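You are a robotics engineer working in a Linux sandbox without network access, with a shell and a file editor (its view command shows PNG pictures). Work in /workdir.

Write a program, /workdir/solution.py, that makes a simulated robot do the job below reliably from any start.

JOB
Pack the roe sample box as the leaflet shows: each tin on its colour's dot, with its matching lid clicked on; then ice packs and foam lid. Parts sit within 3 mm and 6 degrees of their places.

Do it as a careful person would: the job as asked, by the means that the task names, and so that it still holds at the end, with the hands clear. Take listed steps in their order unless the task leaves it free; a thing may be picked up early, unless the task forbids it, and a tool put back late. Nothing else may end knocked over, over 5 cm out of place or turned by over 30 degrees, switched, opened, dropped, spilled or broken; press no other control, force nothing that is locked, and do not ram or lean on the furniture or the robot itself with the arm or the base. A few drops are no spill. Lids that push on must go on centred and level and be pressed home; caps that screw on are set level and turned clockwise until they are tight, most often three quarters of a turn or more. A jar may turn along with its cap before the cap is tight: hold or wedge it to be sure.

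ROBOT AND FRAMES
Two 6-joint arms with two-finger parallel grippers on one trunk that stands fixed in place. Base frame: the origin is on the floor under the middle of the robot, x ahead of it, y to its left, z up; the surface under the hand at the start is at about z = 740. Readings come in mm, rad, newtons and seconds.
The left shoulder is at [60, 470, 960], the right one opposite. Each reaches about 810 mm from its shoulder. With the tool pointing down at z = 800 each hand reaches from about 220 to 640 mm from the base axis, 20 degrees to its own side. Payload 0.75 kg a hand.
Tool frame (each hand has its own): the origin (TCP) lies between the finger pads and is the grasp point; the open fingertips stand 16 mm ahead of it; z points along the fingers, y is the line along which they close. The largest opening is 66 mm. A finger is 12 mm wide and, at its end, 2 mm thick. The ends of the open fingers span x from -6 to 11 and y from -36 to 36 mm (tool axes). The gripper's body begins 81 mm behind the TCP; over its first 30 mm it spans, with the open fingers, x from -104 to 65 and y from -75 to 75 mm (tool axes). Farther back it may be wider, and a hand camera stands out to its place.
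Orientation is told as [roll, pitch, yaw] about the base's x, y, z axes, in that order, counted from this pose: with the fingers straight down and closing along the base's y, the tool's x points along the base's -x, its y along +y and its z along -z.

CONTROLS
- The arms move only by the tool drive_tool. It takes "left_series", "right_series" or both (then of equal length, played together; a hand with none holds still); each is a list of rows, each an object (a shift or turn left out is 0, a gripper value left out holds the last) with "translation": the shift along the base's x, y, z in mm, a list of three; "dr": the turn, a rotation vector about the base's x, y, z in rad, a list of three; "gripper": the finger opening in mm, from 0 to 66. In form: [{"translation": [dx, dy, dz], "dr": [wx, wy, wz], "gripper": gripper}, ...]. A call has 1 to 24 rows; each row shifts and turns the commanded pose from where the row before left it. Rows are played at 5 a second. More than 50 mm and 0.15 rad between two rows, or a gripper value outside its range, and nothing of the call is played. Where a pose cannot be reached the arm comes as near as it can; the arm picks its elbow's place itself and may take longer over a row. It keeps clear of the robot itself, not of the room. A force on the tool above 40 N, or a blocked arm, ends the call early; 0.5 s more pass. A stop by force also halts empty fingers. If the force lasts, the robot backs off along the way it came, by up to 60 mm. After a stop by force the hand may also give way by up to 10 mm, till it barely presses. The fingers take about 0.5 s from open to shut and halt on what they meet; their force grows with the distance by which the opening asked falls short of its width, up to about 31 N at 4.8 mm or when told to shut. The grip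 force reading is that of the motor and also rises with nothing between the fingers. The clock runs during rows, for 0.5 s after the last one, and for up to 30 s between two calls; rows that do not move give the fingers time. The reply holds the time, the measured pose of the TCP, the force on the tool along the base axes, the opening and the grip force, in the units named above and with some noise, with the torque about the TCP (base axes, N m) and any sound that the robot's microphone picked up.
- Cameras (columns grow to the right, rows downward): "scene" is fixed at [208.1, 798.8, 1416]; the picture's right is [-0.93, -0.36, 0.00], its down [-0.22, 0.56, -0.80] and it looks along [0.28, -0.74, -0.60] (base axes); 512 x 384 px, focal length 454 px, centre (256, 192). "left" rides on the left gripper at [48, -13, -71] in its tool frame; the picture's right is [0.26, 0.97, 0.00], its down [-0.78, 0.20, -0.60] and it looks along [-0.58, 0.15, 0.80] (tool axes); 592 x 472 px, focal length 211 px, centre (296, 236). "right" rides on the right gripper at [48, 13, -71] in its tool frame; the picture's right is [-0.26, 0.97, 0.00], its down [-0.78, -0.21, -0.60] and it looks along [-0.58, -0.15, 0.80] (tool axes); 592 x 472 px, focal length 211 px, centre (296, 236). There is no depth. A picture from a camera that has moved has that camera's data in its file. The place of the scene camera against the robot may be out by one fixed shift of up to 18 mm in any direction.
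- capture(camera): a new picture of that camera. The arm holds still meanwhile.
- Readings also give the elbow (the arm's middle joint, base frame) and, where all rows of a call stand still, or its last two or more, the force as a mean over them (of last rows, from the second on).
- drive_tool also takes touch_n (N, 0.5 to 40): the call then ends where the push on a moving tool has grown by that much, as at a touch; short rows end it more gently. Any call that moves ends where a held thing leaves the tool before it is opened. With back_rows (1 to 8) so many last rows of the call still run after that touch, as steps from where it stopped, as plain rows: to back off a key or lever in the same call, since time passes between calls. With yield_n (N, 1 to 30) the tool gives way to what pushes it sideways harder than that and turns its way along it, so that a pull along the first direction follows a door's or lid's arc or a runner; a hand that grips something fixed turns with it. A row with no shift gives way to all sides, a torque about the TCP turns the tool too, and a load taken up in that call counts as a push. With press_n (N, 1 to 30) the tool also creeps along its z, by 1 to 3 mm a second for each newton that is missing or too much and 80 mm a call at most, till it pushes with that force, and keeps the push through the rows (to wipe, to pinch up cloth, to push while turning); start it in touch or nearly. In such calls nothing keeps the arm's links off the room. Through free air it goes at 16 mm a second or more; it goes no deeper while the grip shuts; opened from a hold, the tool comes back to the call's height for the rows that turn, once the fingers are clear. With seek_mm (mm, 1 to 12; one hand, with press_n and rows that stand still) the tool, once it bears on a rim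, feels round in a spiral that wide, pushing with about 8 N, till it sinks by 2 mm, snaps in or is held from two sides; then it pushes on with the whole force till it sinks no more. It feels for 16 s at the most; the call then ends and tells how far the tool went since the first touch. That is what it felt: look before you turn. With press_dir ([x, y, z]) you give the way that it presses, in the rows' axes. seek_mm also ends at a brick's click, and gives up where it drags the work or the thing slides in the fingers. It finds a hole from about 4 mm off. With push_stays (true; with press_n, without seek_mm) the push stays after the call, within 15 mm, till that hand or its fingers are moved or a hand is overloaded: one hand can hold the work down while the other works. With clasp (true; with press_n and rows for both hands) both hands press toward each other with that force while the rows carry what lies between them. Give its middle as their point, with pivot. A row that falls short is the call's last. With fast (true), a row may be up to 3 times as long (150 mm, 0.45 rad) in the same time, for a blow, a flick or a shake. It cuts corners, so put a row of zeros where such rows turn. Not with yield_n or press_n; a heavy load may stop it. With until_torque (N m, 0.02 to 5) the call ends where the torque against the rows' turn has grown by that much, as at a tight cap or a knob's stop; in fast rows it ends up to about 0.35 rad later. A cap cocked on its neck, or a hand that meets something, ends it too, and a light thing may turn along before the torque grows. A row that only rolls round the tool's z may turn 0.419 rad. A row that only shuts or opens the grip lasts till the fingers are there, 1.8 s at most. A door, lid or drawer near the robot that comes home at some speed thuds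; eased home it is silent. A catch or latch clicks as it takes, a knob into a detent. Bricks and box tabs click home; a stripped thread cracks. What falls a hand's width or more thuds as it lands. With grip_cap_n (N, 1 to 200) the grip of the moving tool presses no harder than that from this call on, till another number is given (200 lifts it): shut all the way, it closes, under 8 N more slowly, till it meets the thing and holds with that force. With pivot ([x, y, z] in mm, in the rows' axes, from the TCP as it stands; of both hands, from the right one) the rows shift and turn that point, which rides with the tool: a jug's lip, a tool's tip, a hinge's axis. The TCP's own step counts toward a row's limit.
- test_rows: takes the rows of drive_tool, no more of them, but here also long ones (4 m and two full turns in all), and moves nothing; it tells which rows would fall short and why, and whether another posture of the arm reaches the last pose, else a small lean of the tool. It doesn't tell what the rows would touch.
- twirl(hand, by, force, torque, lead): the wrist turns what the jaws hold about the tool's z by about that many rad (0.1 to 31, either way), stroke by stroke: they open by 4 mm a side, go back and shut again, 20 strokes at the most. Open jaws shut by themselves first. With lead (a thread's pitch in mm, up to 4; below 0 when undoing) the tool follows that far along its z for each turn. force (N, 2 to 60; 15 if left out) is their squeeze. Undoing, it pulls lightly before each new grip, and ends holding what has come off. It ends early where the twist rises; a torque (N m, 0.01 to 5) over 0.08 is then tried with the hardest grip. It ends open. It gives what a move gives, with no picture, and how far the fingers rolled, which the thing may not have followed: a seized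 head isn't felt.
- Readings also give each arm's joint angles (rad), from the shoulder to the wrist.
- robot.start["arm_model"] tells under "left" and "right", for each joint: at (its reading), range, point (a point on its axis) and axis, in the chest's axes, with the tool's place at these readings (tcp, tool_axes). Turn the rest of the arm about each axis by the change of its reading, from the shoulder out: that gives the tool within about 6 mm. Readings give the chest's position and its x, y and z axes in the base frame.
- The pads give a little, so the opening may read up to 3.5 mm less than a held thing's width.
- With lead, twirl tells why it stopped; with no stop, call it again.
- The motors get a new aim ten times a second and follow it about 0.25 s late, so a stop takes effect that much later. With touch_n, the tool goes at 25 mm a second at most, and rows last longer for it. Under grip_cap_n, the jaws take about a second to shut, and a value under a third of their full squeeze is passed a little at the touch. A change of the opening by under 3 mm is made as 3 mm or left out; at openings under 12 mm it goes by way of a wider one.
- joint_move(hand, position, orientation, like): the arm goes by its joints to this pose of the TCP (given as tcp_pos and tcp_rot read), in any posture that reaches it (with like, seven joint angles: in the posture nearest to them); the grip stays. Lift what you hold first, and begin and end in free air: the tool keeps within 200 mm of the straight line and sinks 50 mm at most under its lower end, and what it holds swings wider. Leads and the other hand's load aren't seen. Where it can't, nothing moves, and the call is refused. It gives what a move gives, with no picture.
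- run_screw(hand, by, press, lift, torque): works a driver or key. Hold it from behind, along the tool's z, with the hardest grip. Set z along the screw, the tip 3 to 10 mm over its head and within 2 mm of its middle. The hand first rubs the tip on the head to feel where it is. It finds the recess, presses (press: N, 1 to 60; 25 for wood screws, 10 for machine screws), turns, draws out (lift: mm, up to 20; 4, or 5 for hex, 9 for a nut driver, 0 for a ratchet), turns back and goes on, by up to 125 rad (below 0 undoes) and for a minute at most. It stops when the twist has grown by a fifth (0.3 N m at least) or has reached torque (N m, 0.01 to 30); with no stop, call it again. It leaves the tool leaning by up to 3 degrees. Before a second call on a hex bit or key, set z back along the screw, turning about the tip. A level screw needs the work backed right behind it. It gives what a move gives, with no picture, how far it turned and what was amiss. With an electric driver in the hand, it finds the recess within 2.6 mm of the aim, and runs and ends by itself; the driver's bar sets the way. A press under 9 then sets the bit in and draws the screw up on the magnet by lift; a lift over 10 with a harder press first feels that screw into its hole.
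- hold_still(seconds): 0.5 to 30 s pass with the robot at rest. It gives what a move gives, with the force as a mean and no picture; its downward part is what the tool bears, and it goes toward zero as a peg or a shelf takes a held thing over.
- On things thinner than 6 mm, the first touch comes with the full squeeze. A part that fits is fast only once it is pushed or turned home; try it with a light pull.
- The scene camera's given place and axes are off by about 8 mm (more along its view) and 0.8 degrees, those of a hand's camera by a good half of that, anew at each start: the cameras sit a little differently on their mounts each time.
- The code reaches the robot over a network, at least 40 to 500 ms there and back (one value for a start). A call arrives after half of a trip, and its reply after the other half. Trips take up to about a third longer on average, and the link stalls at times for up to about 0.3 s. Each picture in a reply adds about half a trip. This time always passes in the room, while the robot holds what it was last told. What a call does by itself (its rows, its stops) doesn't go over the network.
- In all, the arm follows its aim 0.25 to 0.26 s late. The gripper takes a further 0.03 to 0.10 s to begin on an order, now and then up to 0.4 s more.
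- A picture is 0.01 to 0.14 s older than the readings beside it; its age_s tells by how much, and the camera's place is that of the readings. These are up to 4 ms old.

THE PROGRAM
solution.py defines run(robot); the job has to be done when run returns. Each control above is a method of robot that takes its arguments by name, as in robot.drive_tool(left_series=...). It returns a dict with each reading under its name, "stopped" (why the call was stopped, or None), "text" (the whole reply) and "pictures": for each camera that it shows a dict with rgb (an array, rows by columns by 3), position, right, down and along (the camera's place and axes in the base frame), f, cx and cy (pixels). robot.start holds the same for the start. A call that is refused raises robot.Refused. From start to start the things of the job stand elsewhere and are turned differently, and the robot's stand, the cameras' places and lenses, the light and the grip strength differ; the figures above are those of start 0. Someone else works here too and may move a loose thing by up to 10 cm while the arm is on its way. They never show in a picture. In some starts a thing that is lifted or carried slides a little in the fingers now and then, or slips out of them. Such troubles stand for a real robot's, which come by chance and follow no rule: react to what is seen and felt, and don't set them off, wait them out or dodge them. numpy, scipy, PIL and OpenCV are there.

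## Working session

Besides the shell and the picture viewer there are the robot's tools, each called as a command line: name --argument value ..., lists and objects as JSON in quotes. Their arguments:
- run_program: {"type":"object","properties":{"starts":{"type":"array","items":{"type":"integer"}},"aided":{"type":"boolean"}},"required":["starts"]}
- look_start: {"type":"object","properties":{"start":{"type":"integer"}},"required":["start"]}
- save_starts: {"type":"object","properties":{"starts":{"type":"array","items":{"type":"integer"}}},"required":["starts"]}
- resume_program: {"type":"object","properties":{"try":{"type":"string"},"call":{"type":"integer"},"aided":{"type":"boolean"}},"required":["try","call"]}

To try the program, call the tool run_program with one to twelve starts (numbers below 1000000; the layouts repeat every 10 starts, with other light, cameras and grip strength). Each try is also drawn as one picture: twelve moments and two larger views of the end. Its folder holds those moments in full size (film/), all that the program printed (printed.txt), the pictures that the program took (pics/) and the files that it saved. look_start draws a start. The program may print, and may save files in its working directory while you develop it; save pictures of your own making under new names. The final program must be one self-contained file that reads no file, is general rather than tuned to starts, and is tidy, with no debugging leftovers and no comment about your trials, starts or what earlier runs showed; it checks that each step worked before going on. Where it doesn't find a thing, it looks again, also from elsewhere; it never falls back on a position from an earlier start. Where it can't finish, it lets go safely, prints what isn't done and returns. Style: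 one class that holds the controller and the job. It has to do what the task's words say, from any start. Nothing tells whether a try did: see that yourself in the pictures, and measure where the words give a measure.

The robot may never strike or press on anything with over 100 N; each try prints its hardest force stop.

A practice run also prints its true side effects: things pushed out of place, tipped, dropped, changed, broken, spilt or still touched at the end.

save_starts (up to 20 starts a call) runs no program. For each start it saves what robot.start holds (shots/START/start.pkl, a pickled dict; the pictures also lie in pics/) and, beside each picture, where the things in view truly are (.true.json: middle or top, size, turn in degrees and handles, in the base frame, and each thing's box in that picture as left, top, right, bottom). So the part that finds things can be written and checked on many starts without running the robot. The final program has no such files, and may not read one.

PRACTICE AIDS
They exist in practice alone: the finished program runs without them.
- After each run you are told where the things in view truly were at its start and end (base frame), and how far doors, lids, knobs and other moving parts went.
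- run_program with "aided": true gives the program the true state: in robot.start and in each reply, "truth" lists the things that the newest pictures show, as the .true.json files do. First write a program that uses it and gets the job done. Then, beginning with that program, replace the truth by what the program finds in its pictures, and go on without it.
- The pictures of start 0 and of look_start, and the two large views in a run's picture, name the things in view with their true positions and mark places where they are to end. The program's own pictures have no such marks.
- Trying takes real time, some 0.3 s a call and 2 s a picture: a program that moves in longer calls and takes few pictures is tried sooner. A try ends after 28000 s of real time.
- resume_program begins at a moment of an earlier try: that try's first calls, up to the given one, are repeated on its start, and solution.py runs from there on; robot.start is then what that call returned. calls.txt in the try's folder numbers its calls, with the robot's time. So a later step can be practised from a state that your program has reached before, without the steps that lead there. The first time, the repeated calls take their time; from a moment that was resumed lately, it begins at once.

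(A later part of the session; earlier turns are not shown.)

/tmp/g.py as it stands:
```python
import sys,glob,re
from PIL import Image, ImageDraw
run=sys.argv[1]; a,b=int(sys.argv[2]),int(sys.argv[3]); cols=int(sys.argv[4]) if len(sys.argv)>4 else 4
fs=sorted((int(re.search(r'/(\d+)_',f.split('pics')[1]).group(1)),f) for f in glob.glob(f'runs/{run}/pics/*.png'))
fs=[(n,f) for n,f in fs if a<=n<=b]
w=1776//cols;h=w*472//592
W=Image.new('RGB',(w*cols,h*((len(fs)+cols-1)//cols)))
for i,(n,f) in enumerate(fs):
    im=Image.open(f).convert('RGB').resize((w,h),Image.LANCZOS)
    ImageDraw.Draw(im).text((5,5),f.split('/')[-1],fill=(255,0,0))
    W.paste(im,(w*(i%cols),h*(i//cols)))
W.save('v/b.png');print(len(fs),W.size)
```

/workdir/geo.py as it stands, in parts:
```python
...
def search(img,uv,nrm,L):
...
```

View /workdir/v/b.png

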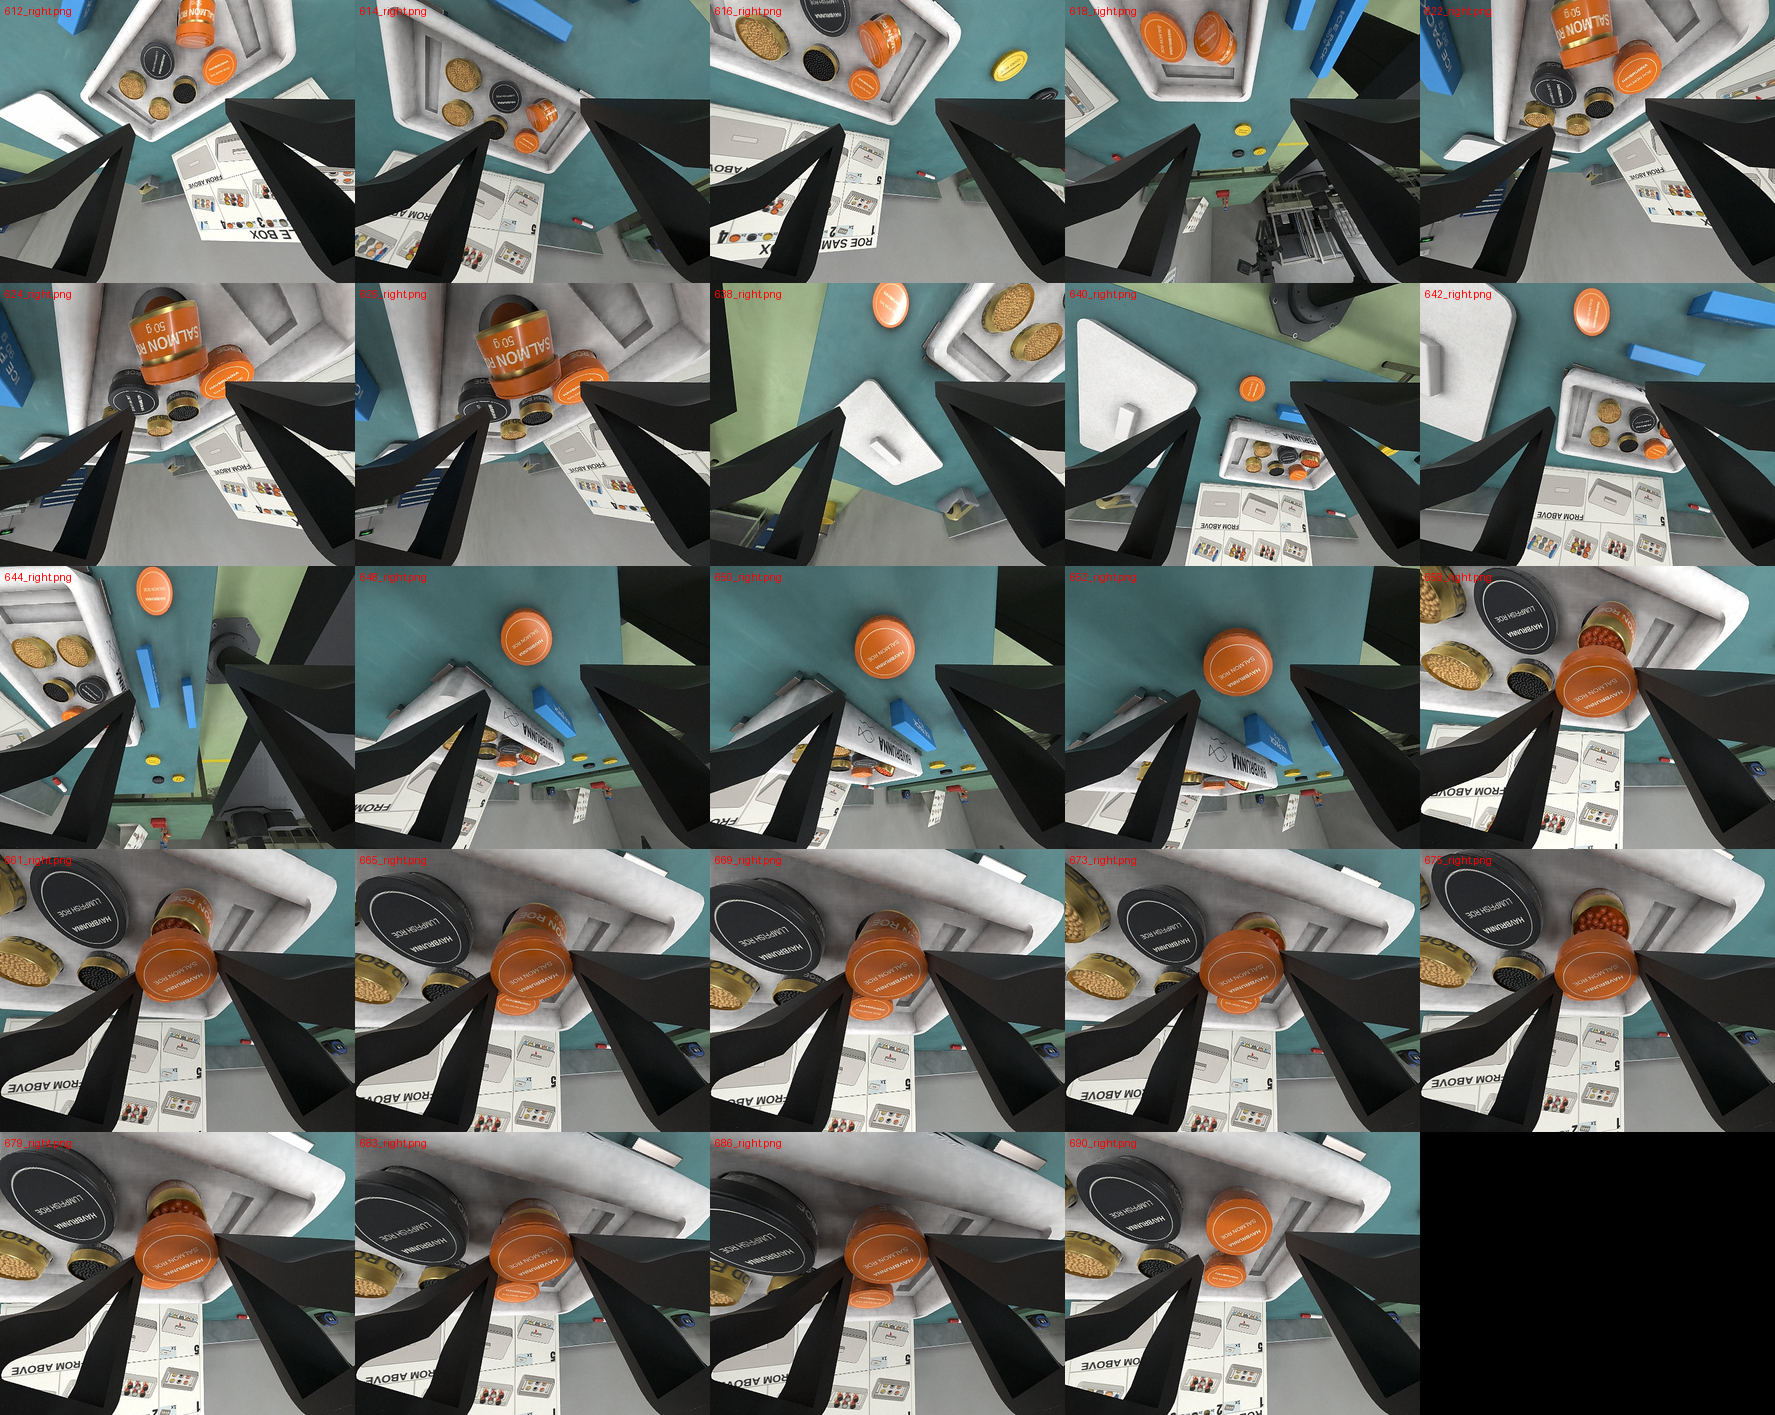

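```bash
cd /workdir && python3 /tmp/g.py 053_start46525 575 607 3; awk '$1>=525 && $1<565' runs/053_start46525/calls.txt | awk '{printf "%s:%s:%s ", $1,$2,substr($4,1,1)} END{print ""}'
```

```text
9 (1776, 1416)
525:765.3:d 526:766.3:d 527:767.5:d 528:772.7:d 529:772.8:c 530:774.6:d 531:774.7:c 532:775.8:d 533:776.7:d 534:777.7:d 535:777.8:c 536:779.0:d 537:780.0:d 538:780.8:d 539:780.9:c 540:782.1:d 541:782.9:d 542:783.0:c 543:783.9:d 544:785.1:d 545:787.1:d 546:787.2:c 547:788.7:d 548:789.9:d 549:791.6:d 550:793.2:d 551:794.6:d 552:795.3:d 553:796.5:d 554:798.2:d 555:799.0:d 556:801.4:d 557:801.5:c 558:803.0:d 559:803.1:c 560:804.4:d 561:804.4:c 562:806.0:d 563:811.0:d 564:812.4:d 
```

View /workdir/v/b.png

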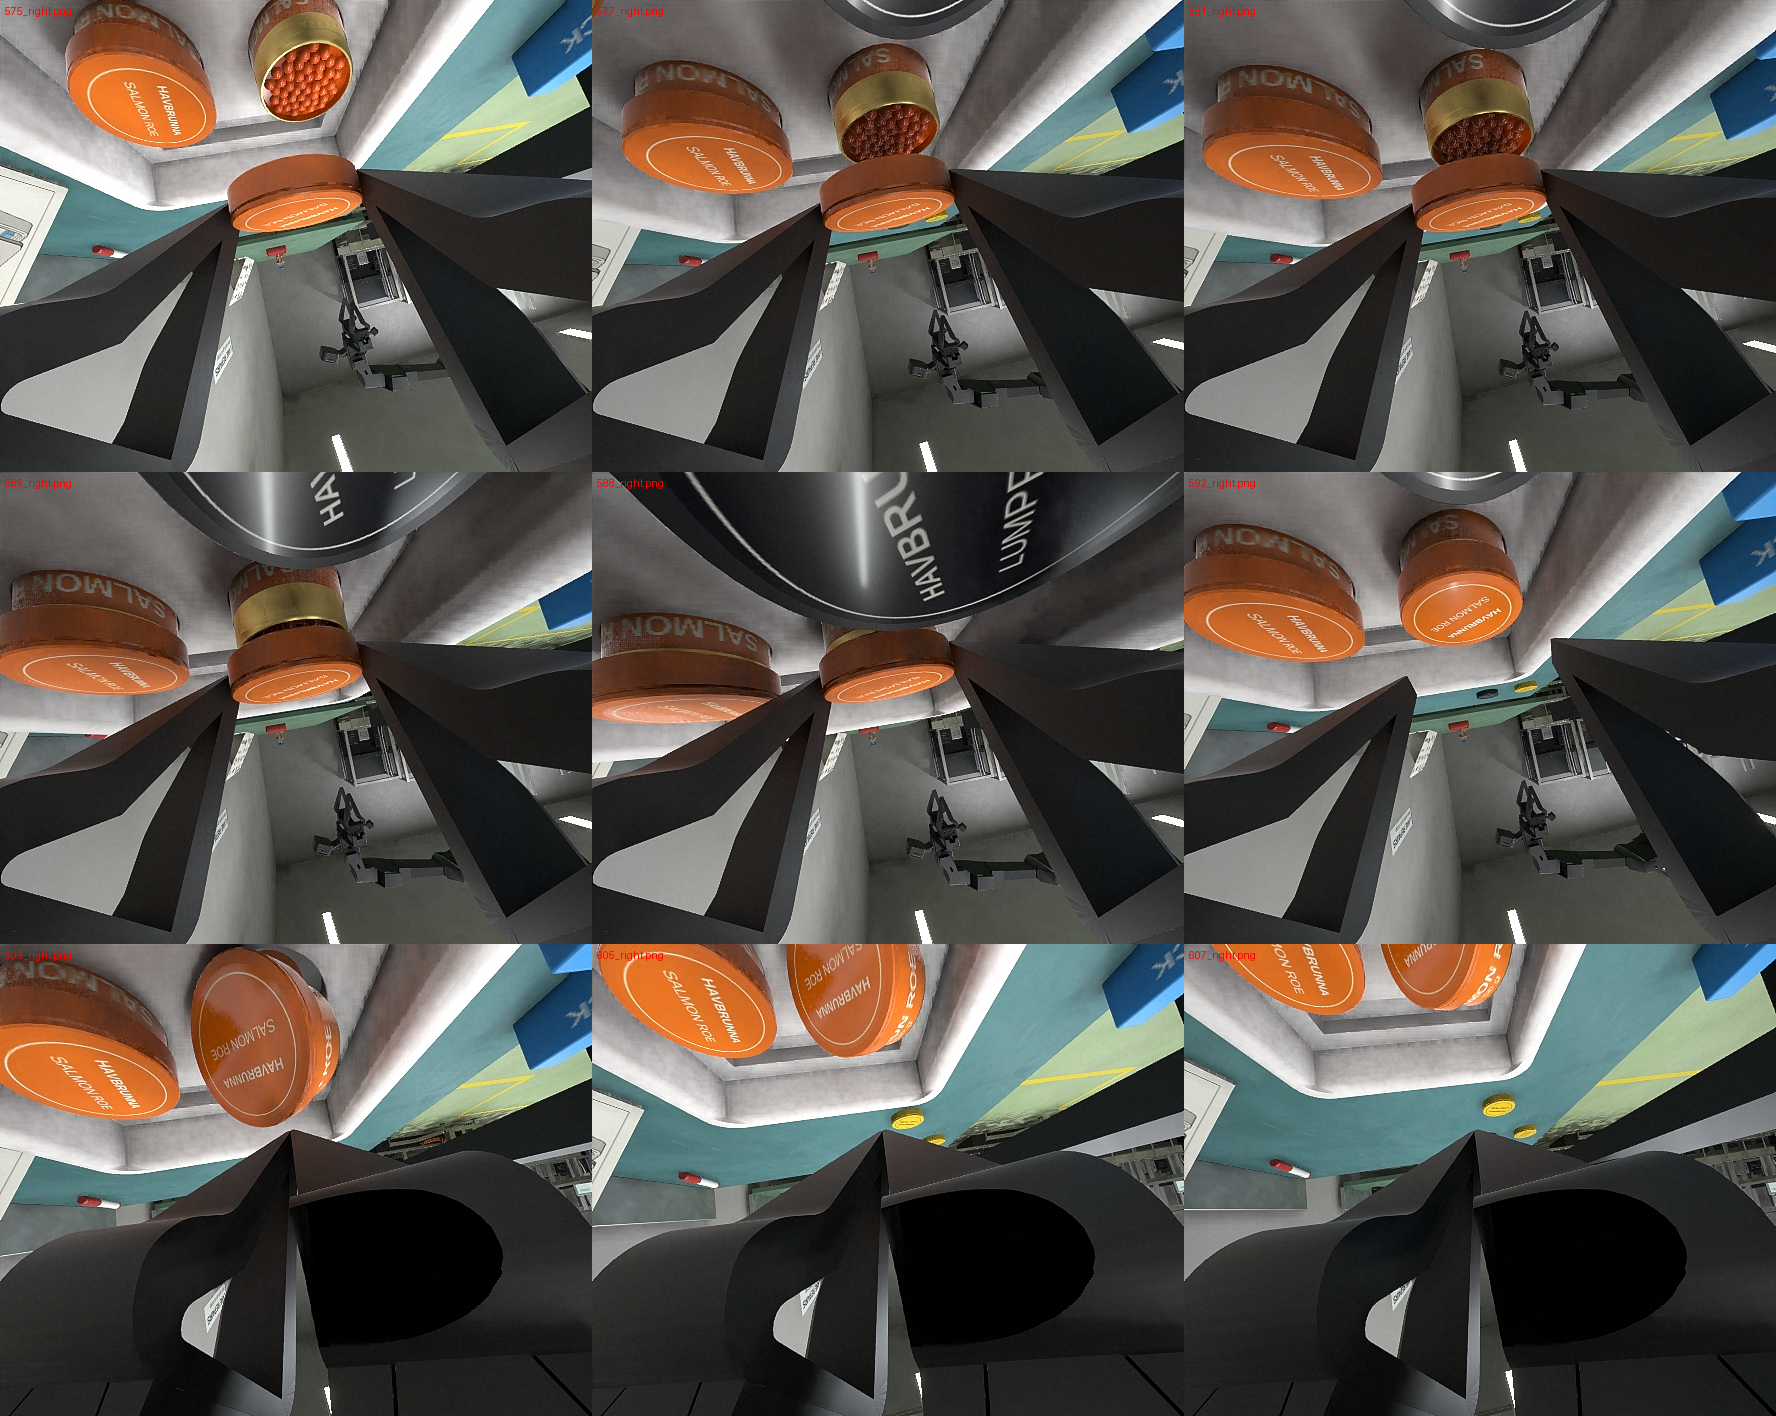

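```bash
cd /workdir && ls runs/*/log.txt | sed 's/runs.//; s/_start.*//' | uniq -c | tail -22 | tr '\n' ' '; grep -n -A42 "choose_thing lid" runs/049_start92/log.txt | head -75 | cut -c1-210; sed -n 80,140p dev.py | cut -c1-260; cat x4.py; cat build.py
```

```text
      1 026       1 027       1 028       1 029       1 030      10 031       8 032       1 035       1 036       1 037       1 038       1 039       1 040       1 041       1 042       1 043      10 044       1 046       1 047      10 048      10 049       2 051 299:440   choose_thing lid orange [383.  25.] left cost 3.3 tilt 25
300-440 approach left hold 25 op 66 cost 3.3
301-445   learn lid 0.97/145/1.00 sur 0.9 step [-2.1 -1.   0.8  0.1  0.2  0.8]
302-447   learn lid 0.95/143/1.00 sur 0.9 step [-0.2  0.1  0.4  0.2  0.2  0.4]
303-449   learn lid 0.89/134/1.00 sur 0.5 step [ 0.1 -0.2  0.3  0.   0.1 -0.8]
304-452   lower True [-0.2  0.7 -0.3 -0.2 -0.1  0.5] F[-0. -0.  5.] op65.9  
305-453   pick held [ 1.9 -0.  19.5] op 51.1
306-453 insert lid [-70. -35.] left
307-455   align True box 0.87/143 cont 0.79/106 held 0.81/104 rel(rad,tan,z) [  4.9 -13.5  58.3] lean 0.5 yaw 75.6 inhand [ 1.6 -0.  19.2] 
308-457   align True box 0.79/93 cont 0.77/89 held 0.81/105 rel(rad,tan,z) [ 2.8 -8.9 39.3] lean 0.2 yaw 74.8 inhand [ 1.4  0.  19.3] 
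309-458   sink [-0.  -0.   1.3 -0.1 -0.3 -0.2] F[ 2. -4.  4.] op51.1  
310-459   sink [-0.3  1.  -0.3 -0.1 -0.3 -0.2] F[ 1. -1.  5.] op51.1  
311-460   sink [-0.6 -0.2  0.6 -0.1 -0.3 -0.2] F[ 1. -1.  4.] op51.1  
312-461   align True box 0.76/61 cont 0.73/84 held 0.71/92 rel(rad,tan,z) [ 0.7 -2.9 21.1] lean 0.5 yaw 74.8 inhand [ 1.3  0.1 19.4] 
313-462   sink [-0.3 -0.2  1.9 -0.2 -0.7 -0.3] F[ 2. -3.  4.] op51.1  
314-463   sink [ 1.6  0.7 -1.8 -0.1 -0.6 -0.2] F[ 1. -1.  6.] op51.1  
315-464   sink [ 0.5  0.9 -0.9 -0.  -0.5 -0.1] F[ 3. -5.  3.] op51.1  
316-465   align True box 0.65/47 cont 0.77/75 held 0.74/95 rel(rad,tan,z) [-0.1  1.3 10.1] lean 0.5 yaw 74.9 inhand [ 1.2  0.  19.4] 
317-466   sink [ 0.1  0.5  2.9 -0.4 -0.7  0. ] F[ 2. -3.  4.] op51.1  
318-468   sink [-0.2 -0.3  2.5 -0.2 -0.7 -0.1] F[-11.  13.   9.] op51.1  
319-468   enter_seat True lean 0.8
320-468   insert True
321-471   sight_seated box 0.86/97 top 0.76/114 [-0.6  0.4  2.2 -0.   0.   0. ] 
322-471 press False
323-475   creep [-3.4  2.4 30.8] F[ 3. -4. 10.] op0.0  
324-476   play F[  9. -12.  21.] op0.0  heard: snap
325-476   creep [-4.3  2.6 29.5] F[  9. -12.  21.] op0.0  heard: snap
326-477   creep [-3.8  2.5 30.2] F[-12.  12.   8.] op0.0  
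327-478   press clicked
328-478 pick 
329:478   choose_thing lid black [329. 147.] right cost 3.5 tilt 35
330-478 approach right hold 35 op 66 cost 3.5
331-479   cross miss [ -7.   6. -23.   1.   1.  -1.]
332-484   learn lid 0.97/145/1.00 sur 1.4 step [-1.1 -2.6  1.3 -0.2  0.1  0.1]
333-486   learn lid 0.90/135/1.00 sur 1.1 step [ 0.4  0.   0.7 -0.2  0.1 -0. ]
334-488   learn lid 0.89/134/1.00 sur 0.8 step [-0.4  0.   0.6 -0.1  0.1 -0.4]
335-491   lower True [-0.1  0.6 -1.  -0.1  0.1  0.1] F[ -7. -20.   7.] op65.5  
336-492   pick held [ 3.6 -0.  18.3] op 51.1
337-492 insert lid [ 0. 35.] right
338-494   align True box 0.94/66 cont 0.63/106 held 0.86/107 rel(rad,tan,z) [ 6.3 11.4 55.9] lean 0.7 yaw -44.8 inhand [ 4.1  0.  16.9] 
339-496   align True box 0.82/46 cont 0.53/85 held 0.82/103 rel(rad,tan,z) [ 4.5 10.7 42. ] lean 0.2 yaw -44.8 inhand [ 3.9 -0.1 17.2] 
340-497   sink [-0.3  0.3  1.8  0.3 -0.2  0.2] F[1. 2. 4.] op51.1  
341-498   sink [-2.2  1.2 -0.8  0.3 -0.1  0.3] F[2. 2. 4.] op51.1  
342-499   sink [ 0.1 -1.5 -0.8  0.3 -0.3  0.3] F[2. 2. 4.] op51.1  
343-500   align True box 0.63/31 cont 0.64/88 held 0.77/96 rel(rad,tan,z) [ 0.5  2.6 21.2] lean 0.0 yaw -44.7 inhand [ 4.2 -0.  16.8] 
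344-501   sink [-1.5 -1.  -2.1 -0.2  0.2  0.4] F[-4. -2.  4.] op51.1  
345-502   sink [-0.4 -1.7 -3.2 -0.4  0.4  0.3] F[-15. -12.   2.] op51.1  
346-503   sink [ 0.  -0.1 -0.  -0.3  0.4  0.3] F[-15. -11.   2.] op51.1  
347-504   align True box 0.66/29 cont 0.75/89 held 0.90/113 rel(rad,tan,z) [ 0.5  0.4 11.9] lean 0.4 yaw -44.7 inhand [ 4.1 -0.1 16.9] 
348-505   sink [ 1.5  0.9  5.7 -0.1 -0.   0.3] F[-7. -5.  6.] op51.1  
349-506   sink [ 2.5  1.7  4.7  0.4 -0.4  0.2] F[2. 1. 7.] op51.5  
350-506   enter_seat False lean 0.6
351-506   insert False
352-506 recover RuntimeError('it did not go in')
353-506 insert lid [ 0. 35.] right
354-508   align True box 0.92/60 cont 0.60/99 held 0.78/98 rel(rad,tan,z) [ 3.1 13.4 46.7] lean 3.8 yaw -45.2 inhand [ 4.3 -0.1 16.8] 
355-510   align True box 0.78/39 cont 0.60/97 held 0.71/90 rel(rad,tan,z) [ 0.3  9.8 39. ] lean 0.2 yaw -44.9 inhand [ 4.2 -0.1 16.9] 
356-511   sink [-0.2 -0.5  7.7  0.1 -0.2  0. ] F[-6. -4. -1.] op51.5  
357-512   sink [ 3.   3.8 14.5  1.1 -1.4  0.1] F[1. 2. 4.] op51.5  
358-513   sink [ 1.2 -0.2  0.4  1.1 -1.5  0. ] F[2. 3. 5.] op51.5  
359-514   align True box 0.78/35 cont 0.61/89 held 0.65/82 rel(rad,tan,z) [ 0.7  2.7 22.2] lean 1.6 yaw -44.9 inhand [ 4.3 -0.1 16.9] 
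360-515   sink [-0.5 -0.8 -0.6  0.6 -1.5  0. ] F[2. 3. 4.] op51.5  
361-516   sink [-1.1 -0.8 -2.2  0.5 -1.2  0.1] F[-3. -2.  4.] op51.5  
362-517   sink [-0.7 -0.1  0.8  0.6 -1.3 -0. ] F[-8. -5.  3.] op51.5  
363-518   align True box 0.71/32 cont 0.75/94 held 0.81/103 rel(rad,tan,z) [-1.9  0.6 12.8] lean 1.5 yaw -45.0 inhand [ 4.4 -0.2 16.6] 
364-519   sink [-0.   0.5  3.7  0.9 -1.4  0. ] F[-11.  -8.   7.] op51.5  
365-520   sink [-0.  -0.6 -1.9  0.8 -1.5  0.1] F[-4. -2.  4.] op51.5  
366-522   sink [ 0.3 -0.3  2.   1.  -1.8 -0. ] F[-9. -6.  8.] op51.5  
367-522   enter_seat True lean 2.0
368-522   insert True
369-526   sight_seated box 0.85/64 top 0.71/106 [-0.6  0.6  0.5 -0.2 -0.3  0. ] 
370-526 press False
371-530   creep [-2.4 -4.7 28.2] F[8. 6. 8.] op0.0  
--
378:534   choose_thing lid orange [361. 310.] left cost 4.9 tilt 40
        d={k:v for k,v in vars(p).items() if k not in('robot','reply','grid','lost') and not isinstance(v,types.FunctionType)}
        V=[Record(**{**{k:x for k,x in vars(v).items() if k not in('masks','boxed')},'rgb':v.rgb.astype(np.float16)}) for v in l.views]
        pickle.dump((d,Record(**{**vars(l),'views':V,'centre':c}),TR[-400:]),gzip.open('lost_%d.pkl.gz'%r.n,'wb',1));cur['mute']=1;return l.kind,l.colour,len(V)
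    def lostpost(o,l,c):
        cur['mute']=0;me,P,k=o;c=carry(P,[0,0,22 if k=='cover' else SIZE[k][2]/2]);C=[t for t in TR[-40:] if {'tin':'roe tin','lid':'tin lid','pack':'pack',FLAT:'pack','cover':'box lid'}[k] in t['name'] and (l.colour or '') in t['name']]
        m=min(C[::-1],key=lambda t:np.linalg.norm(t['centre']-c)) if C else None
        return '%s merit %.0f at %s inbox %s lean %.0f true %s'%(k,me,c.round(),carry(inverse(p.box_pose()),c).round(),np.degrees(lean(P)),m and (m['centre'],m['tilt']))
    TR=[]
    def capt(o,h):
        t=r.last.get('truth') or [];TR.extend(t['things'] if isinstance(t,dict) else t)
    wrapm('capture',post=capt);wrapm('spot_lost',lostpre,lostpost);wrapm('turn_over',lambda:'');wrapm('scour',post=lambda o,l:o);wrapm('lose',lambda t,x:(t.kind,x[:3,3].round()))
    wrapm('approach',lambda g,t,s:'%s hold %.0f op %.0f cost %.1f'%(g.hand,np.degrees(np.arccos(-g.hold[2,2]*.999999)),g.opening,g.cost))
    wrapm('sight_fallen',post=lambda o,v,l,s:'%s %s'%(q(l.kind),(between(l.pose,o)*D).round(1)));wrapm('survey',lambda *a:a)
    wrapm('play',post=lambda o,h,*a,**k:F(h) if o or 'heard' in p.reply['text'] else None)
def run(robot):
    import traceback
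    r=Tap(robot);p=Packer(r);instrument(p,r)
    try: p.work()
    except Exception as e: log(traceback.format_exc());print(r.n,repr(e))
    print(r.n,'done',sum(s.done for s in p.steps))
import sys,glob
def source(dev=True):
    s=''.join(open(f).read() for f in sorted(glob.glob('/workdir/src/*.py')));k="spread, good.mean(), good.sum(), shown.mean()\n";assert s.count(k)==1
    return s.replace(k,k+"            result.pixels, result.good, result.edges, result.res = pixels, good, edges[shown], np.where(strong, offsets - slopes @ change, np.nan)\n") if dev else s
if __name__=='__main__':
    open('/workdir/solution.py','w').write(source(len(sys.argv)>1)+''.join('\n\n'+open(f).read() for f in sys.argv[1:]))
```

```bash
cd /workdir && cat > /tmp/st.py <<'E'
import glob,re,sys
from collections import defaultdict
import numpy as np
S=defaultdict(lambda:defaultdict(int));slide=defaultdict(list);fmax=defaultdict(list)
for f in sorted(glob.glob('runs/0[3-9]*/log.txt')):
    if int(f[5:8])<int(sys.argv[1]): continue
    tilt=None;kind=None;first=True;pr=None
    for l in open(f):
        m=re.search(r'choose_thing (\w+) .*tilt (\d+)',l)
        if m: kind,tilt=m.group(1),int(m.group(2));first=True
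        m=re.search(r'^\d+   insert (True|False)',l)
        if m:
            k=(kind,tilt);S[k]['n']+=1;S[k]['fail']+=m.group(1)=='False'
        if re.search(r'^\d+ press',l): pr=[]
        m=re.search(r'creep \[\s*(\S+)\s+(\S+)\s+(\S+)\s*\] F\[\s*(\S+)\s+(\S+)\s+(\S+?)\s*\]',l)
        if m and pr is not None: pr.append([float(x) for x in m.groups()])
        m=re.search(r'^\d+   press (\w+)',l)
        if m and pr:
            k=(kind,tilt);S[k]['press']+=1;S[k]['noclick']+=m.group(1)!='clicked';pr=np.array(pr)
            slide[k].append(np.linalg.norm(pr[:-1,:2]-pr[0,:2],axis=1).max() if len(pr)>1 else 0);fmax[k].append(pr[:,5].max());pr=None
        if 'recover' in l and kind and 'go in' not in l and 'not where' not in l and 'slipped' not in l: print(f[5:-8],kind,tilt,l.strip()[:80])
for k in sorted(S):
    if k[0] in('lid','tin'): print(k,dict(S[k]),*(('slide med %.1f max %.1f  F med %.0f max %.0f'%(np.median(slide[k]),max(slide[k]),np.median(fmax[k]),max(fmax[k])),) if slide[k] else ()))
E
python3 /tmp/st.py 31
```

```text
031_start62 tin 15 242 recover RuntimeError('it was not found where it fell')
031_start62 tin 15 250 recover RuntimeError('it was not found where it fell')
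031_start68 tin 25 258 recover RuntimeError('it was not found where it fell')
031_start71 lid 30 469 recover RuntimeError('it does not show in the fingers')
031_start71 lid 30 471 recover RuntimeError('it does not show in the fingers')
032_start100 tin 45 176 recover RuntimeError('it does not show in the fingers')
032_start100 tin 45 178 recover RuntimeError('it does not show in the fingers')
032_start100 tin 45 180 recover RuntimeError('it does not show in the fingers')
032_start100 lid 10 488 recover RuntimeError('it was not found where it fell')
032_start100 lid 10 499 recover RuntimeError('something is in the way')
032_start101 tin 30 129 recover RuntimeError('it was not found where it fell')
032_start101 tin 30 133 recover RuntimeError('it was not found where it fell')
032_start101 tin 30 141 recover RuntimeError('it was not found where it fell')
032_start101 tin 5 306 recover RuntimeError('it does not show in the fingers')
032_start101 tin 30 367 recover RuntimeError('the fingers did not get round it')
032_start101 tin 30 392 recover RuntimeError('the fingers did not get round it')
032_start101 tin 30 397 recover RuntimeError('it was not found where it fell')
032_start101 tin 30 418 recover RuntimeError('the fingers did not get round it')
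032_start101 tin 30 423 recover RuntimeError('it was not found where it fell')
032_start101 tin 30 444 recover RuntimeError('the fingers did not get round it')
032_start101 tin 30 449 recover RuntimeError('it was not found where it fell')
032_start101 tin 30 472 recover RuntimeError('the fingers did not get round it')
032_start101 tin 30 477 recover RuntimeError('it was not found where it fell')
032_start101 tin 30 497 recover RuntimeError('the fingers did not get round it')
032_start101 tin 30 522 recover RuntimeError('the fingers did not get round it')
032_start101 tin 30 527 recover RuntimeError('it was not found where it fell')
032_start102 tin 20 365 recover RuntimeError('something is in the way')
032_start102 tin 20 398 recover RuntimeError('it was not found where it fell')
032_start102 pack 30 811 recover RuntimeError('it was not found where it fell')
032_start102 pack 30 815 recover RuntimeError('it was not found where it fell')
032_start102 pack 30 823 recover RuntimeError('it was not found where it fell')
032_start103 tin 25 294 recover RuntimeError('it was not found where it fell')
032_start104 tin 0 391 recover RuntimeError('it was not found where it fell')
032_start104 lid 0 526 recover RuntimeError('it was not found where it fell')
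032_start105 tin 10 250 recover RuntimeError('it was not found where it fell')
032_start105 tin 10 302 recover RuntimeError('it was not found where it fell')
032_start105 tin 15 383 recover RuntimeError('it was not found where it fell')
032_start105 tin 15 412 recover RuntimeError('something is in the way')
032_start105 tin 10 533 recover RuntimeError('the fingers did not get round it')
032_start105 tin 10 546 recover RuntimeError('the fingers did not get round it')
032_start105 tin 10 556 recover RuntimeError('the fingers did not get round it')
032_start105 tin 15 566 recover RuntimeError('the fingers did not get round it')
032_start105 tin 15 576 recover RuntimeError('the fingers did not get round it')
032_start105 tin 15 594 recover RuntimeError('the grip missed')
032_start107 tin 50 182 recover RuntimeError('it was not found where it fell')
040_start105 tin 25 3 recover RuntimeError('the wrist flipped over')
040_start105 lid 40 253 recover RuntimeError('it does not show in the fingers')
040_start105 lid 40 255 recover RuntimeError('it does not show in the fingers')
044_start75 lid 45 506 recover RuntimeError('the wrist flipped over')
044_start75 lid 45 508 recover RuntimeError('the wrist flipped over')
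044_start75 lid 45 510 recover RuntimeError('the wrist flipped over')
044_start75 lid 45 512 recover RuntimeError('the wrist flipped over')
044_start75 lid 45 514 recover RuntimeError('the wrist flipped over')
044_start75 lid 45 516 recover RuntimeError('the wrist flipped over')
044_start75 lid 45 518 recover RuntimeError('the wrist flipped over')
044_start75 lid 45 520 recover RuntimeError('the wrist flipped over')
044_start75 lid 45 522 recover RuntimeError('the wrist flipped over')
044_start75 lid 45 524 recover RuntimeError('the wrist flipped over')
044_start75 lid 45 526 recover RuntimeError('the wrist flipped over')
044_start75 lid 45 528 recover RuntimeError('the wrist flipped over')
044_start75 lid 45 530 recover RuntimeError('the wrist flipped over')
044_start75 lid 45 532 recover RuntimeError('the wrist flipped over')
044_start75 lid 45 534 recover RuntimeError('the wrist flipped over')
044_start75 lid 45 536 recover RuntimeError('the wrist flipped over')
044_start75 lid 45 538 recover RuntimeError('the wrist flipped over')
044_start75 lid 45 540 recover RuntimeError('the wrist flipped over')
044_start75 lid 45 542 recover RuntimeError('the wrist flipped over')
044_start75 lid 45 544 recover RuntimeError('the wrist flipped over')
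044_start75 lid 45 546 recover RuntimeError('the wrist flipped over')
044_start81 lid 50 519 recover RuntimeError('something is in the way')
044_start81 pack 25 837 recover RuntimeError('something is in the way')Traceback (most recent call last):
  File "/tmp/st.py", line 22, in <module>
    for k in sorted(S):
             ~~~~~~^^^
TypeError: '<' not supported between instances of 'NoneType' and 'str'
```

```bash
cd /workdir && sed -i 's/for k in sorted(S):/for k in sorted(k for k in S if k[0]):/; /recover/d' /tmp/st.py && python3 /tmp/st.py 31; echo; python3 /tmp/st.py 44
```

```text
('lid', 0) {'n': 12, 'fail': 0, 'press': 12, 'noclick': 0} slide med 0.4 max 1.3  F med 23 max 25
('lid', 5) {'n': 18, 'fail': 0, 'press': 18, 'noclick': 0} slide med 0.9 max 1.4  F med 23 max 28
('lid', 10) {'n': 41, 'fail': 3, 'press': 38, 'noclick': 0} slide med 1.0 max 1.8  F med 23 max 26
('lid', 15) {'n': 40, 'fail': 0, 'press': 40, 'noclick': 0} slide med 1.3 max 2.5  F med 23 max 26
('lid', 20) {'n': 25, 'fail': 0, 'press': 25, 'noclick': 0} slide med 1.3 max 2.8  F med 23 max 26
('lid', 25) {'n': 36, 'fail': 1, 'press': 35, 'noclick': 0} slide med 1.6 max 3.7  F med 22 max 26
('lid', 30) {'n': 42, 'fail': 5, 'press': 37, 'noclick': 0} slide med 1.6 max 5.2  F med 20 max 26
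('lid', 35) {'n': 29, 'fail': 5, 'press': 24, 'noclick': 0} slide med 1.5 max 2.7  F med 17 max 27
('lid', 40) {'n': 39, 'fail': 13, 'press': 26, 'noclick': 0} slide med 1.8 max 4.6  F med 18 max 25
('lid', 45) {'n': 26, 'fail': 8, 'press': 18, 'noclick': 0} slide med 2.1 max 7.7  F med 19 max 25
('tin', 0) {'n': 25, 'fail': 0}
('tin', 5) {'n': 14, 'fail': 0}
('tin', 10) {'n': 29, 'fail': 0}
('tin', 15) {'n': 34, 'fail': 1}
('tin', 20) {'n': 67, 'fail': 3}
('tin', 25) {'n': 55, 'fail': 9}
('tin', 30) {'n': 18, 'fail': 1}
('tin', 35) {'n': 34, 'fail': 4}
('tin', 40) {'n': 13, 'fail': 1}
('tin', 45) {'n': 24, 'fail': 5}
('tin', 50) {'n': 4, 'fail': 0}

('lid', 0) {'n': 9, 'fail': 0, 'press': 9, 'noclick': 0} slide med 0.3 max 0.6  F med 23 max 25
('lid', 5) {'n': 12, 'fail': 0, 'press': 12, 'noclick': 0} slide med 0.9 max 1.4  F med 24 max 28
('lid', 10) {'n': 28, 'fail': 3, 'press': 25, 'noclick': 0} slide med 0.9 max 1.8  F med 22 max 26
('lid', 15) {'n': 29, 'fail': 0, 'press': 29, 'noclick': 0} slide med 1.3 max 2.5  F med 23 max 26
('lid', 20) {'n': 14, 'fail': 0, 'press': 14, 'noclick': 0} slide med 1.5 max 2.8  F med 23 max 25
('lid', 25) {'n': 27, 'fail': 1, 'press': 26, 'noclick': 0} slide med 1.7 max 3.7  F med 22 max 26
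('lid', 30) {'n': 30, 'fail': 4, 'press': 26, 'noclick': 0} slide med 1.5 max 5.2  F med 20 max 26
('lid', 35) {'n': 19, 'fail': 4, 'press': 15, 'noclick': 0} slide med 1.4 max 2.7  F med 17 max 27
('lid', 40) {'n': 28, 'fail': 12, 'press': 16, 'noclick': 0} slide med 1.7 max 4.6  F med 18 max 25
('lid', 45) {'n': 21, 'fail': 8, 'press': 13, 'noclick': 0} slide med 1.8 max 6.5  F med 19 max 25
('tin', 0) {'n': 16, 'fail': 0}
('tin', 5) {'n': 8, 'fail': 0}
('tin', 10) {'n': 18, 'fail': 0}
('tin', 15) {'n': 25, 'fail': 1}
('tin', 20) {'n': 43, 'fail': 2}
('tin', 25) {'n': 35, 'fail': 5}
('tin', 30) {'n': 11, 'fail': 1}
('tin', 35) {'n': 24, 'fail': 4}
('tin', 40) {'n': 9, 'fail': 1}
('tin', 45) {'n': 17, 'fail': 5}
('tin', 50) {'n': 3, 'fail': 0}
```

```bash
cd /workdir && ls *.py && cat mock.py && for f in x5.py x6.py x7.py x8.py; do [ -f $f ] && echo "== $f" && cut -c1-220 $f; done; cat ed.py; nproc
```

```text
base.py
build.py
c1.py
c10.py
c11.py
c2.py
c3.py
c4.py
c5.py
c6.py
c7.py
c8.py
c9.py
cl.py
dev.py
e1.py
e2.py
e3.py
e4.py
ed.py
f1.py
f2.py
f3.py
f4.py
f5.py
f6.py
f7.py
f8.py
f9.py
g1.py
g2.py
g3.py
g4.py
g5.py
geo.py
h1.py
h2.py
jf.py
ls.py
mock.py
mont.py
o2.py
off.py
ps.py
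q1.py
q10.py
q2.py
q3.py
q4.py
q5.py
q6.py
q7.py
q8.py
q9.py
rec.py
s1.py
s2.py
sl.py
slip.py
sm.py
solution.py
st.py
st2.py
sv.py
t1.py
t2.py
t3.py
t4.py
t5.py
t6.py
t7.py
t8.py
t9.py
tr.py
truth.py
u1.py
u10.py
u11.py
u2.py
u3.py
u4.py
u5.py
u6.py
u7.py
u8.py
u9.py
w1.py
w2.py
w3.py
w4.py
w5.py
x1.py
x10.py
x11.py
x12.py
x13.py
x2.py
x3.py
x4.py
x4b.py
x5.py
x6.py
x7.py
x8.py
x9.py
# planning-only stress test on random layouts
from ls import *
import io,contextlib
BASE=('048_start90','048_start91','049_start92','049_start93','049_start94','049_start95','049_start96','049_start97','049_start98','049_start99')
class Mock(Packer):
    def say(s,t): s.story.append(t)
    def survey(s,shift): s.say('SURVEY')
    def inspect(s,*a): pass
    def look_round(s,*a,**k): return []
    def tool(s,hand): return s.T
    def approach(s,g,thing,sight):
        s.say('|%s%s%s%d/%.0f'%(thing.kind[0].upper(),(thing.colour or ' ')[0].strip(),g.hand[0],round(np.degrees(np.arccos(-g.hold[2,2]*.99999))),g.cost))
        thing.pose=pose(np.r_[s.rng.normal(0,1,2),0])@g.place
        if np.isinf(s.rate(g.hand,thing.pose[None],g.hold[None],g.opening,s.obstacles(thing))): s.say('!way');raise RuntimeError('in the way')
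    def lower(s,hand,goal): s.T=nudge(goal,np.r_[s.rng.normal(0,1.3,2),s.rng.uniform(-3,1.5),s.rng.normal(0,.012,3)]);return True
    def grip(s,hand,opening,**o): s.opening[hand]=opening or s.width
    def take(s,hand,thing,hold,opening): s.width=GRASP[thing.kind][1]-1;Packer.take(s,hand,thing,hold,opening)
    def draw(s,hand,thing,hold,shift):
        s.say('DRAW%d'%np.linalg.norm(shift));s.bare|=s.footprint(thing.kind,thing.pose,4)
        thing.pose=pose(shift+np.r_[s.rng.normal(0,3,2),0])@thing.pose;s.bare&=~s.footprint(thing.kind,thing.pose,2)
    def set_down(s):
        s.relay_cost=2*RELAY_COST;held,place=s.held,s.choose_spot();s.say('sd' if distance(place,held.origin)>1e-6 else 'back')
        s.held=None;s.stand(held,pose(np.r_[s.rng.normal(0,2,2),0])@place)
    def insert(s,step,seat):
        ok=s.rng.random()>0.12
        if not ok: s.say('!')
        return ok
    def let_go(s,opening): s.held=None
    def secure(s,step): step.found,step.done,s.relay_cost=step.seat,True,RELAY_COST
def layout(seed):
    rng=np.random.default_rng(seed);p=state(BASE[seed%10],'first');p.__class__=Mock;p.rng,p.story=rng,[]
    by=round(p.box_pose()[1,3]/50)*50;dy=rng.choice([0,-50,-50,-100,-100,-150,-150,-200,-250,-300,0])-by
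    for t in p.things: p.bare|=p.footprint(t.kind,t.pose,25)&p.table&~p.footprint('box',p.box_pose(),8)
    for n in ('bare','table','leaflet'):
        a=getattr(p,n);k=int(dy/CELL);a=np.roll(a,k,1)
        if k>0: a[:,:k]=0
        elif k<0: a[:,k:]=0
        setattr(p,n,a)
    p.box_found=pose([0,dy,0])@p.box_found;B=p.box_pose()[:3,3];p.things=[]
    kinds=[('cover',None)]+[(k,c) for k in ROUND for c in COLOURS*2]+[('pack',None)]*2
    for k,c in kinds:
        for attempt in range(3000):
            x,y={'cover':((-110,40),(-450,-290)),'pack':((-235,150),(-150,260))}.get(k,((-250,280),(0,535)))
            P=pose([B[0]+rng.uniform(*x),B[1]+rng.uniform(*y),TABLE],turn('z',rng.uniform(-np.pi,np.pi)))
            r=min(np.linalg.norm(P[:2,3]-p.shoulder[h][:2]) for h in HANDS)
            if not 230<r<(732 if k!='cover' else 600): continue
            rim=carry(P,np.vstack([p.rim(k),[[0,0,0]]]))
            if rim[:,0].min()<B[0]-275 or (p.leaflet[p.cells(rim)]>0).any(): continue
            if p.clearance(rim,p.obstacles()[1:]).min()<rng.uniform(18,24.9): continue
            if k=='pack' and min([np.linalg.norm(rim[:,:2]-t.pose[:2,3],axis=1).min() for t in p.things])<44: continue
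            break
        else: return None
        p.stand(Record(kind=k,colour=c),P);p.bare&=~p.footprint(k,P,4)
    return p
def one(seed):
    p=layout(seed)
    if p is None: return seed,None,''
    t=time.time()
    try: p.pack();ok='ok'
    except LookupError as e:
        ok='FAIL %s %s'%(e,[(t.kind,(t.pose[:2,3]-p.box_pose()[:2,3]).round().tolist()) for t in p.things if t.kind==p.due()[0].kind and t.colour in {s.colour for s in p.due()}])
    return seed,'%s box %s %ds'%(ok,p.box_pose()[:2,3].round(),time.time()-t),' '.join(p.story)
if __name__=='__main__':
    from multiprocessing import Pool
    seeds=range(int(sys.argv[1]),int(sys.argv[2])) if sys.argv[1]!='s' else list(map(int,sys.argv[2:]))
    for r in Pool(2).imap(one,seeds): print(*r,flush=True)
== x5.py
def run(robot):
    import traceback
    r=Tap(robot);p=Packer(r);instrument(p,r)
    try:
        p.survey();p.list_steps();p.steps=p.steps[-1:];step=p.steps[0]
        p.pick();h=p.held.hand
        log(r.n,'grip',r.last[h+'_grip_force'],p.opening[h])
        f=p.sight_held
        def sh(v):
            keep=p.held.pose;f(v);log(r.n,'  heldfit',(between(keep,p.held.pose)*[1,1,1,57,57,57]).round(1),p.opening[h],p.reply[h+'_grip_force']);p.held.pose=keep;return True
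        p.sight_held=sh
        places,costs=p.rate_seat(h,step,inverse(p.held.pose)[None])
        seat=inverse(p.box_pose())@places[costs.argmin()]
        ok=p.insert(step,seat)
        p.let_go(55);step.found=step.seat
        v=p.look(h);p.sight_seated(v,step)
        v=p.overlook(h);p.sight_seated(v,step)
        p.park(h);robot.capture(camera='scene')
    except Exception as e: log(traceback.format_exc());print(r.n,repr(e))
    save_state(p)
== x6.py
def run(robot):
    import traceback
    r=Tap(robot);p=Packer(r);instrument(p,r)
    ls=p.list_steps
    def l(): ls();p.steps=p.steps[12:]
    p.list_steps=l
    pl=p.play
    def play(h,rows,**k):
        o=pl(h,rows,**k)
        if 'press_n' in k: log(r.n,'  pressplay',carry(p.tool(h),[0,0,TIP]).round(1),r.last[h+'_wrist_force'],o)
        return o
    p.play=play
    try: p.work()
    except Exception as e: log(traceback.format_exc());print(r.n,repr(e))
    print(r.n,'done',sum(s.done for s in p.steps))
== x7.py
def run(robot):
    import traceback
    r=Tap(robot);p=Packer(r);instrument(p,r);st=inject(p,r,dict(tin=.3,lid=.3,pack=.6,cover=.6),once=True)
    sv=p.survey;cnt=[0]
    def survey(s):
        cnt[0]+=1
        if cnt[0]>4: raise LookupError('too many surveys')
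        return sv(s)
    p.survey=survey
    try: p.work()
    except Exception as e: log(traceback.format_exc());print(r.n,repr(e))
    print(r.n,'done',sum(s.done for s in p.steps),'slips',st['n'])
== x8.py
def run(robot):
    import traceback,gzip,glob
    d,n,*opt=open('/workdir/resume.txt').read().split()
    r=Tap(robot);p=Packer.__new__(Packer);vars(p).update(pickle.load(gzip.open(glob.glob('/workdir/runs/%s*'%d)[0]+'/states/%s.pkl.gz'%n)))
    x,y=np.meshgrid(np.arange(*GRID_X,CELL),np.arange(*GRID_Y,CELL),indexing='ij');p.grid=np.dstack([x,y,0*x]);p.robot=r
    exec(' '.join(opt));instrument(p,r)
    try: p.work()
    except Exception as e: log(traceback.format_exc());print(r.n,repr(e))
    print(r.n,'done',sum(s.done for s in p.steps))
def sub(f,*pairs):
    f=f if '/' in f or f.endswith('.py') and not f[1]=='_' else '/workdir/src/'+f;s=open(f).read()
    for a,b in pairs:
        assert s.count(a)==1,(f,s.count(a),a);s=s.replace(a,b)
    open(f,'w').write(s)
def between(f,a,b,new):
    f=f if '/' in f or f.endswith('.py') and not f[1]=='_' else '/workdir/src/'+f;s=open(f).read()
    i=s.index(a);j=s.index(b,i+1) if b else len(s);open(f,'w').write(s[:i]+new+s[j:])
2
```

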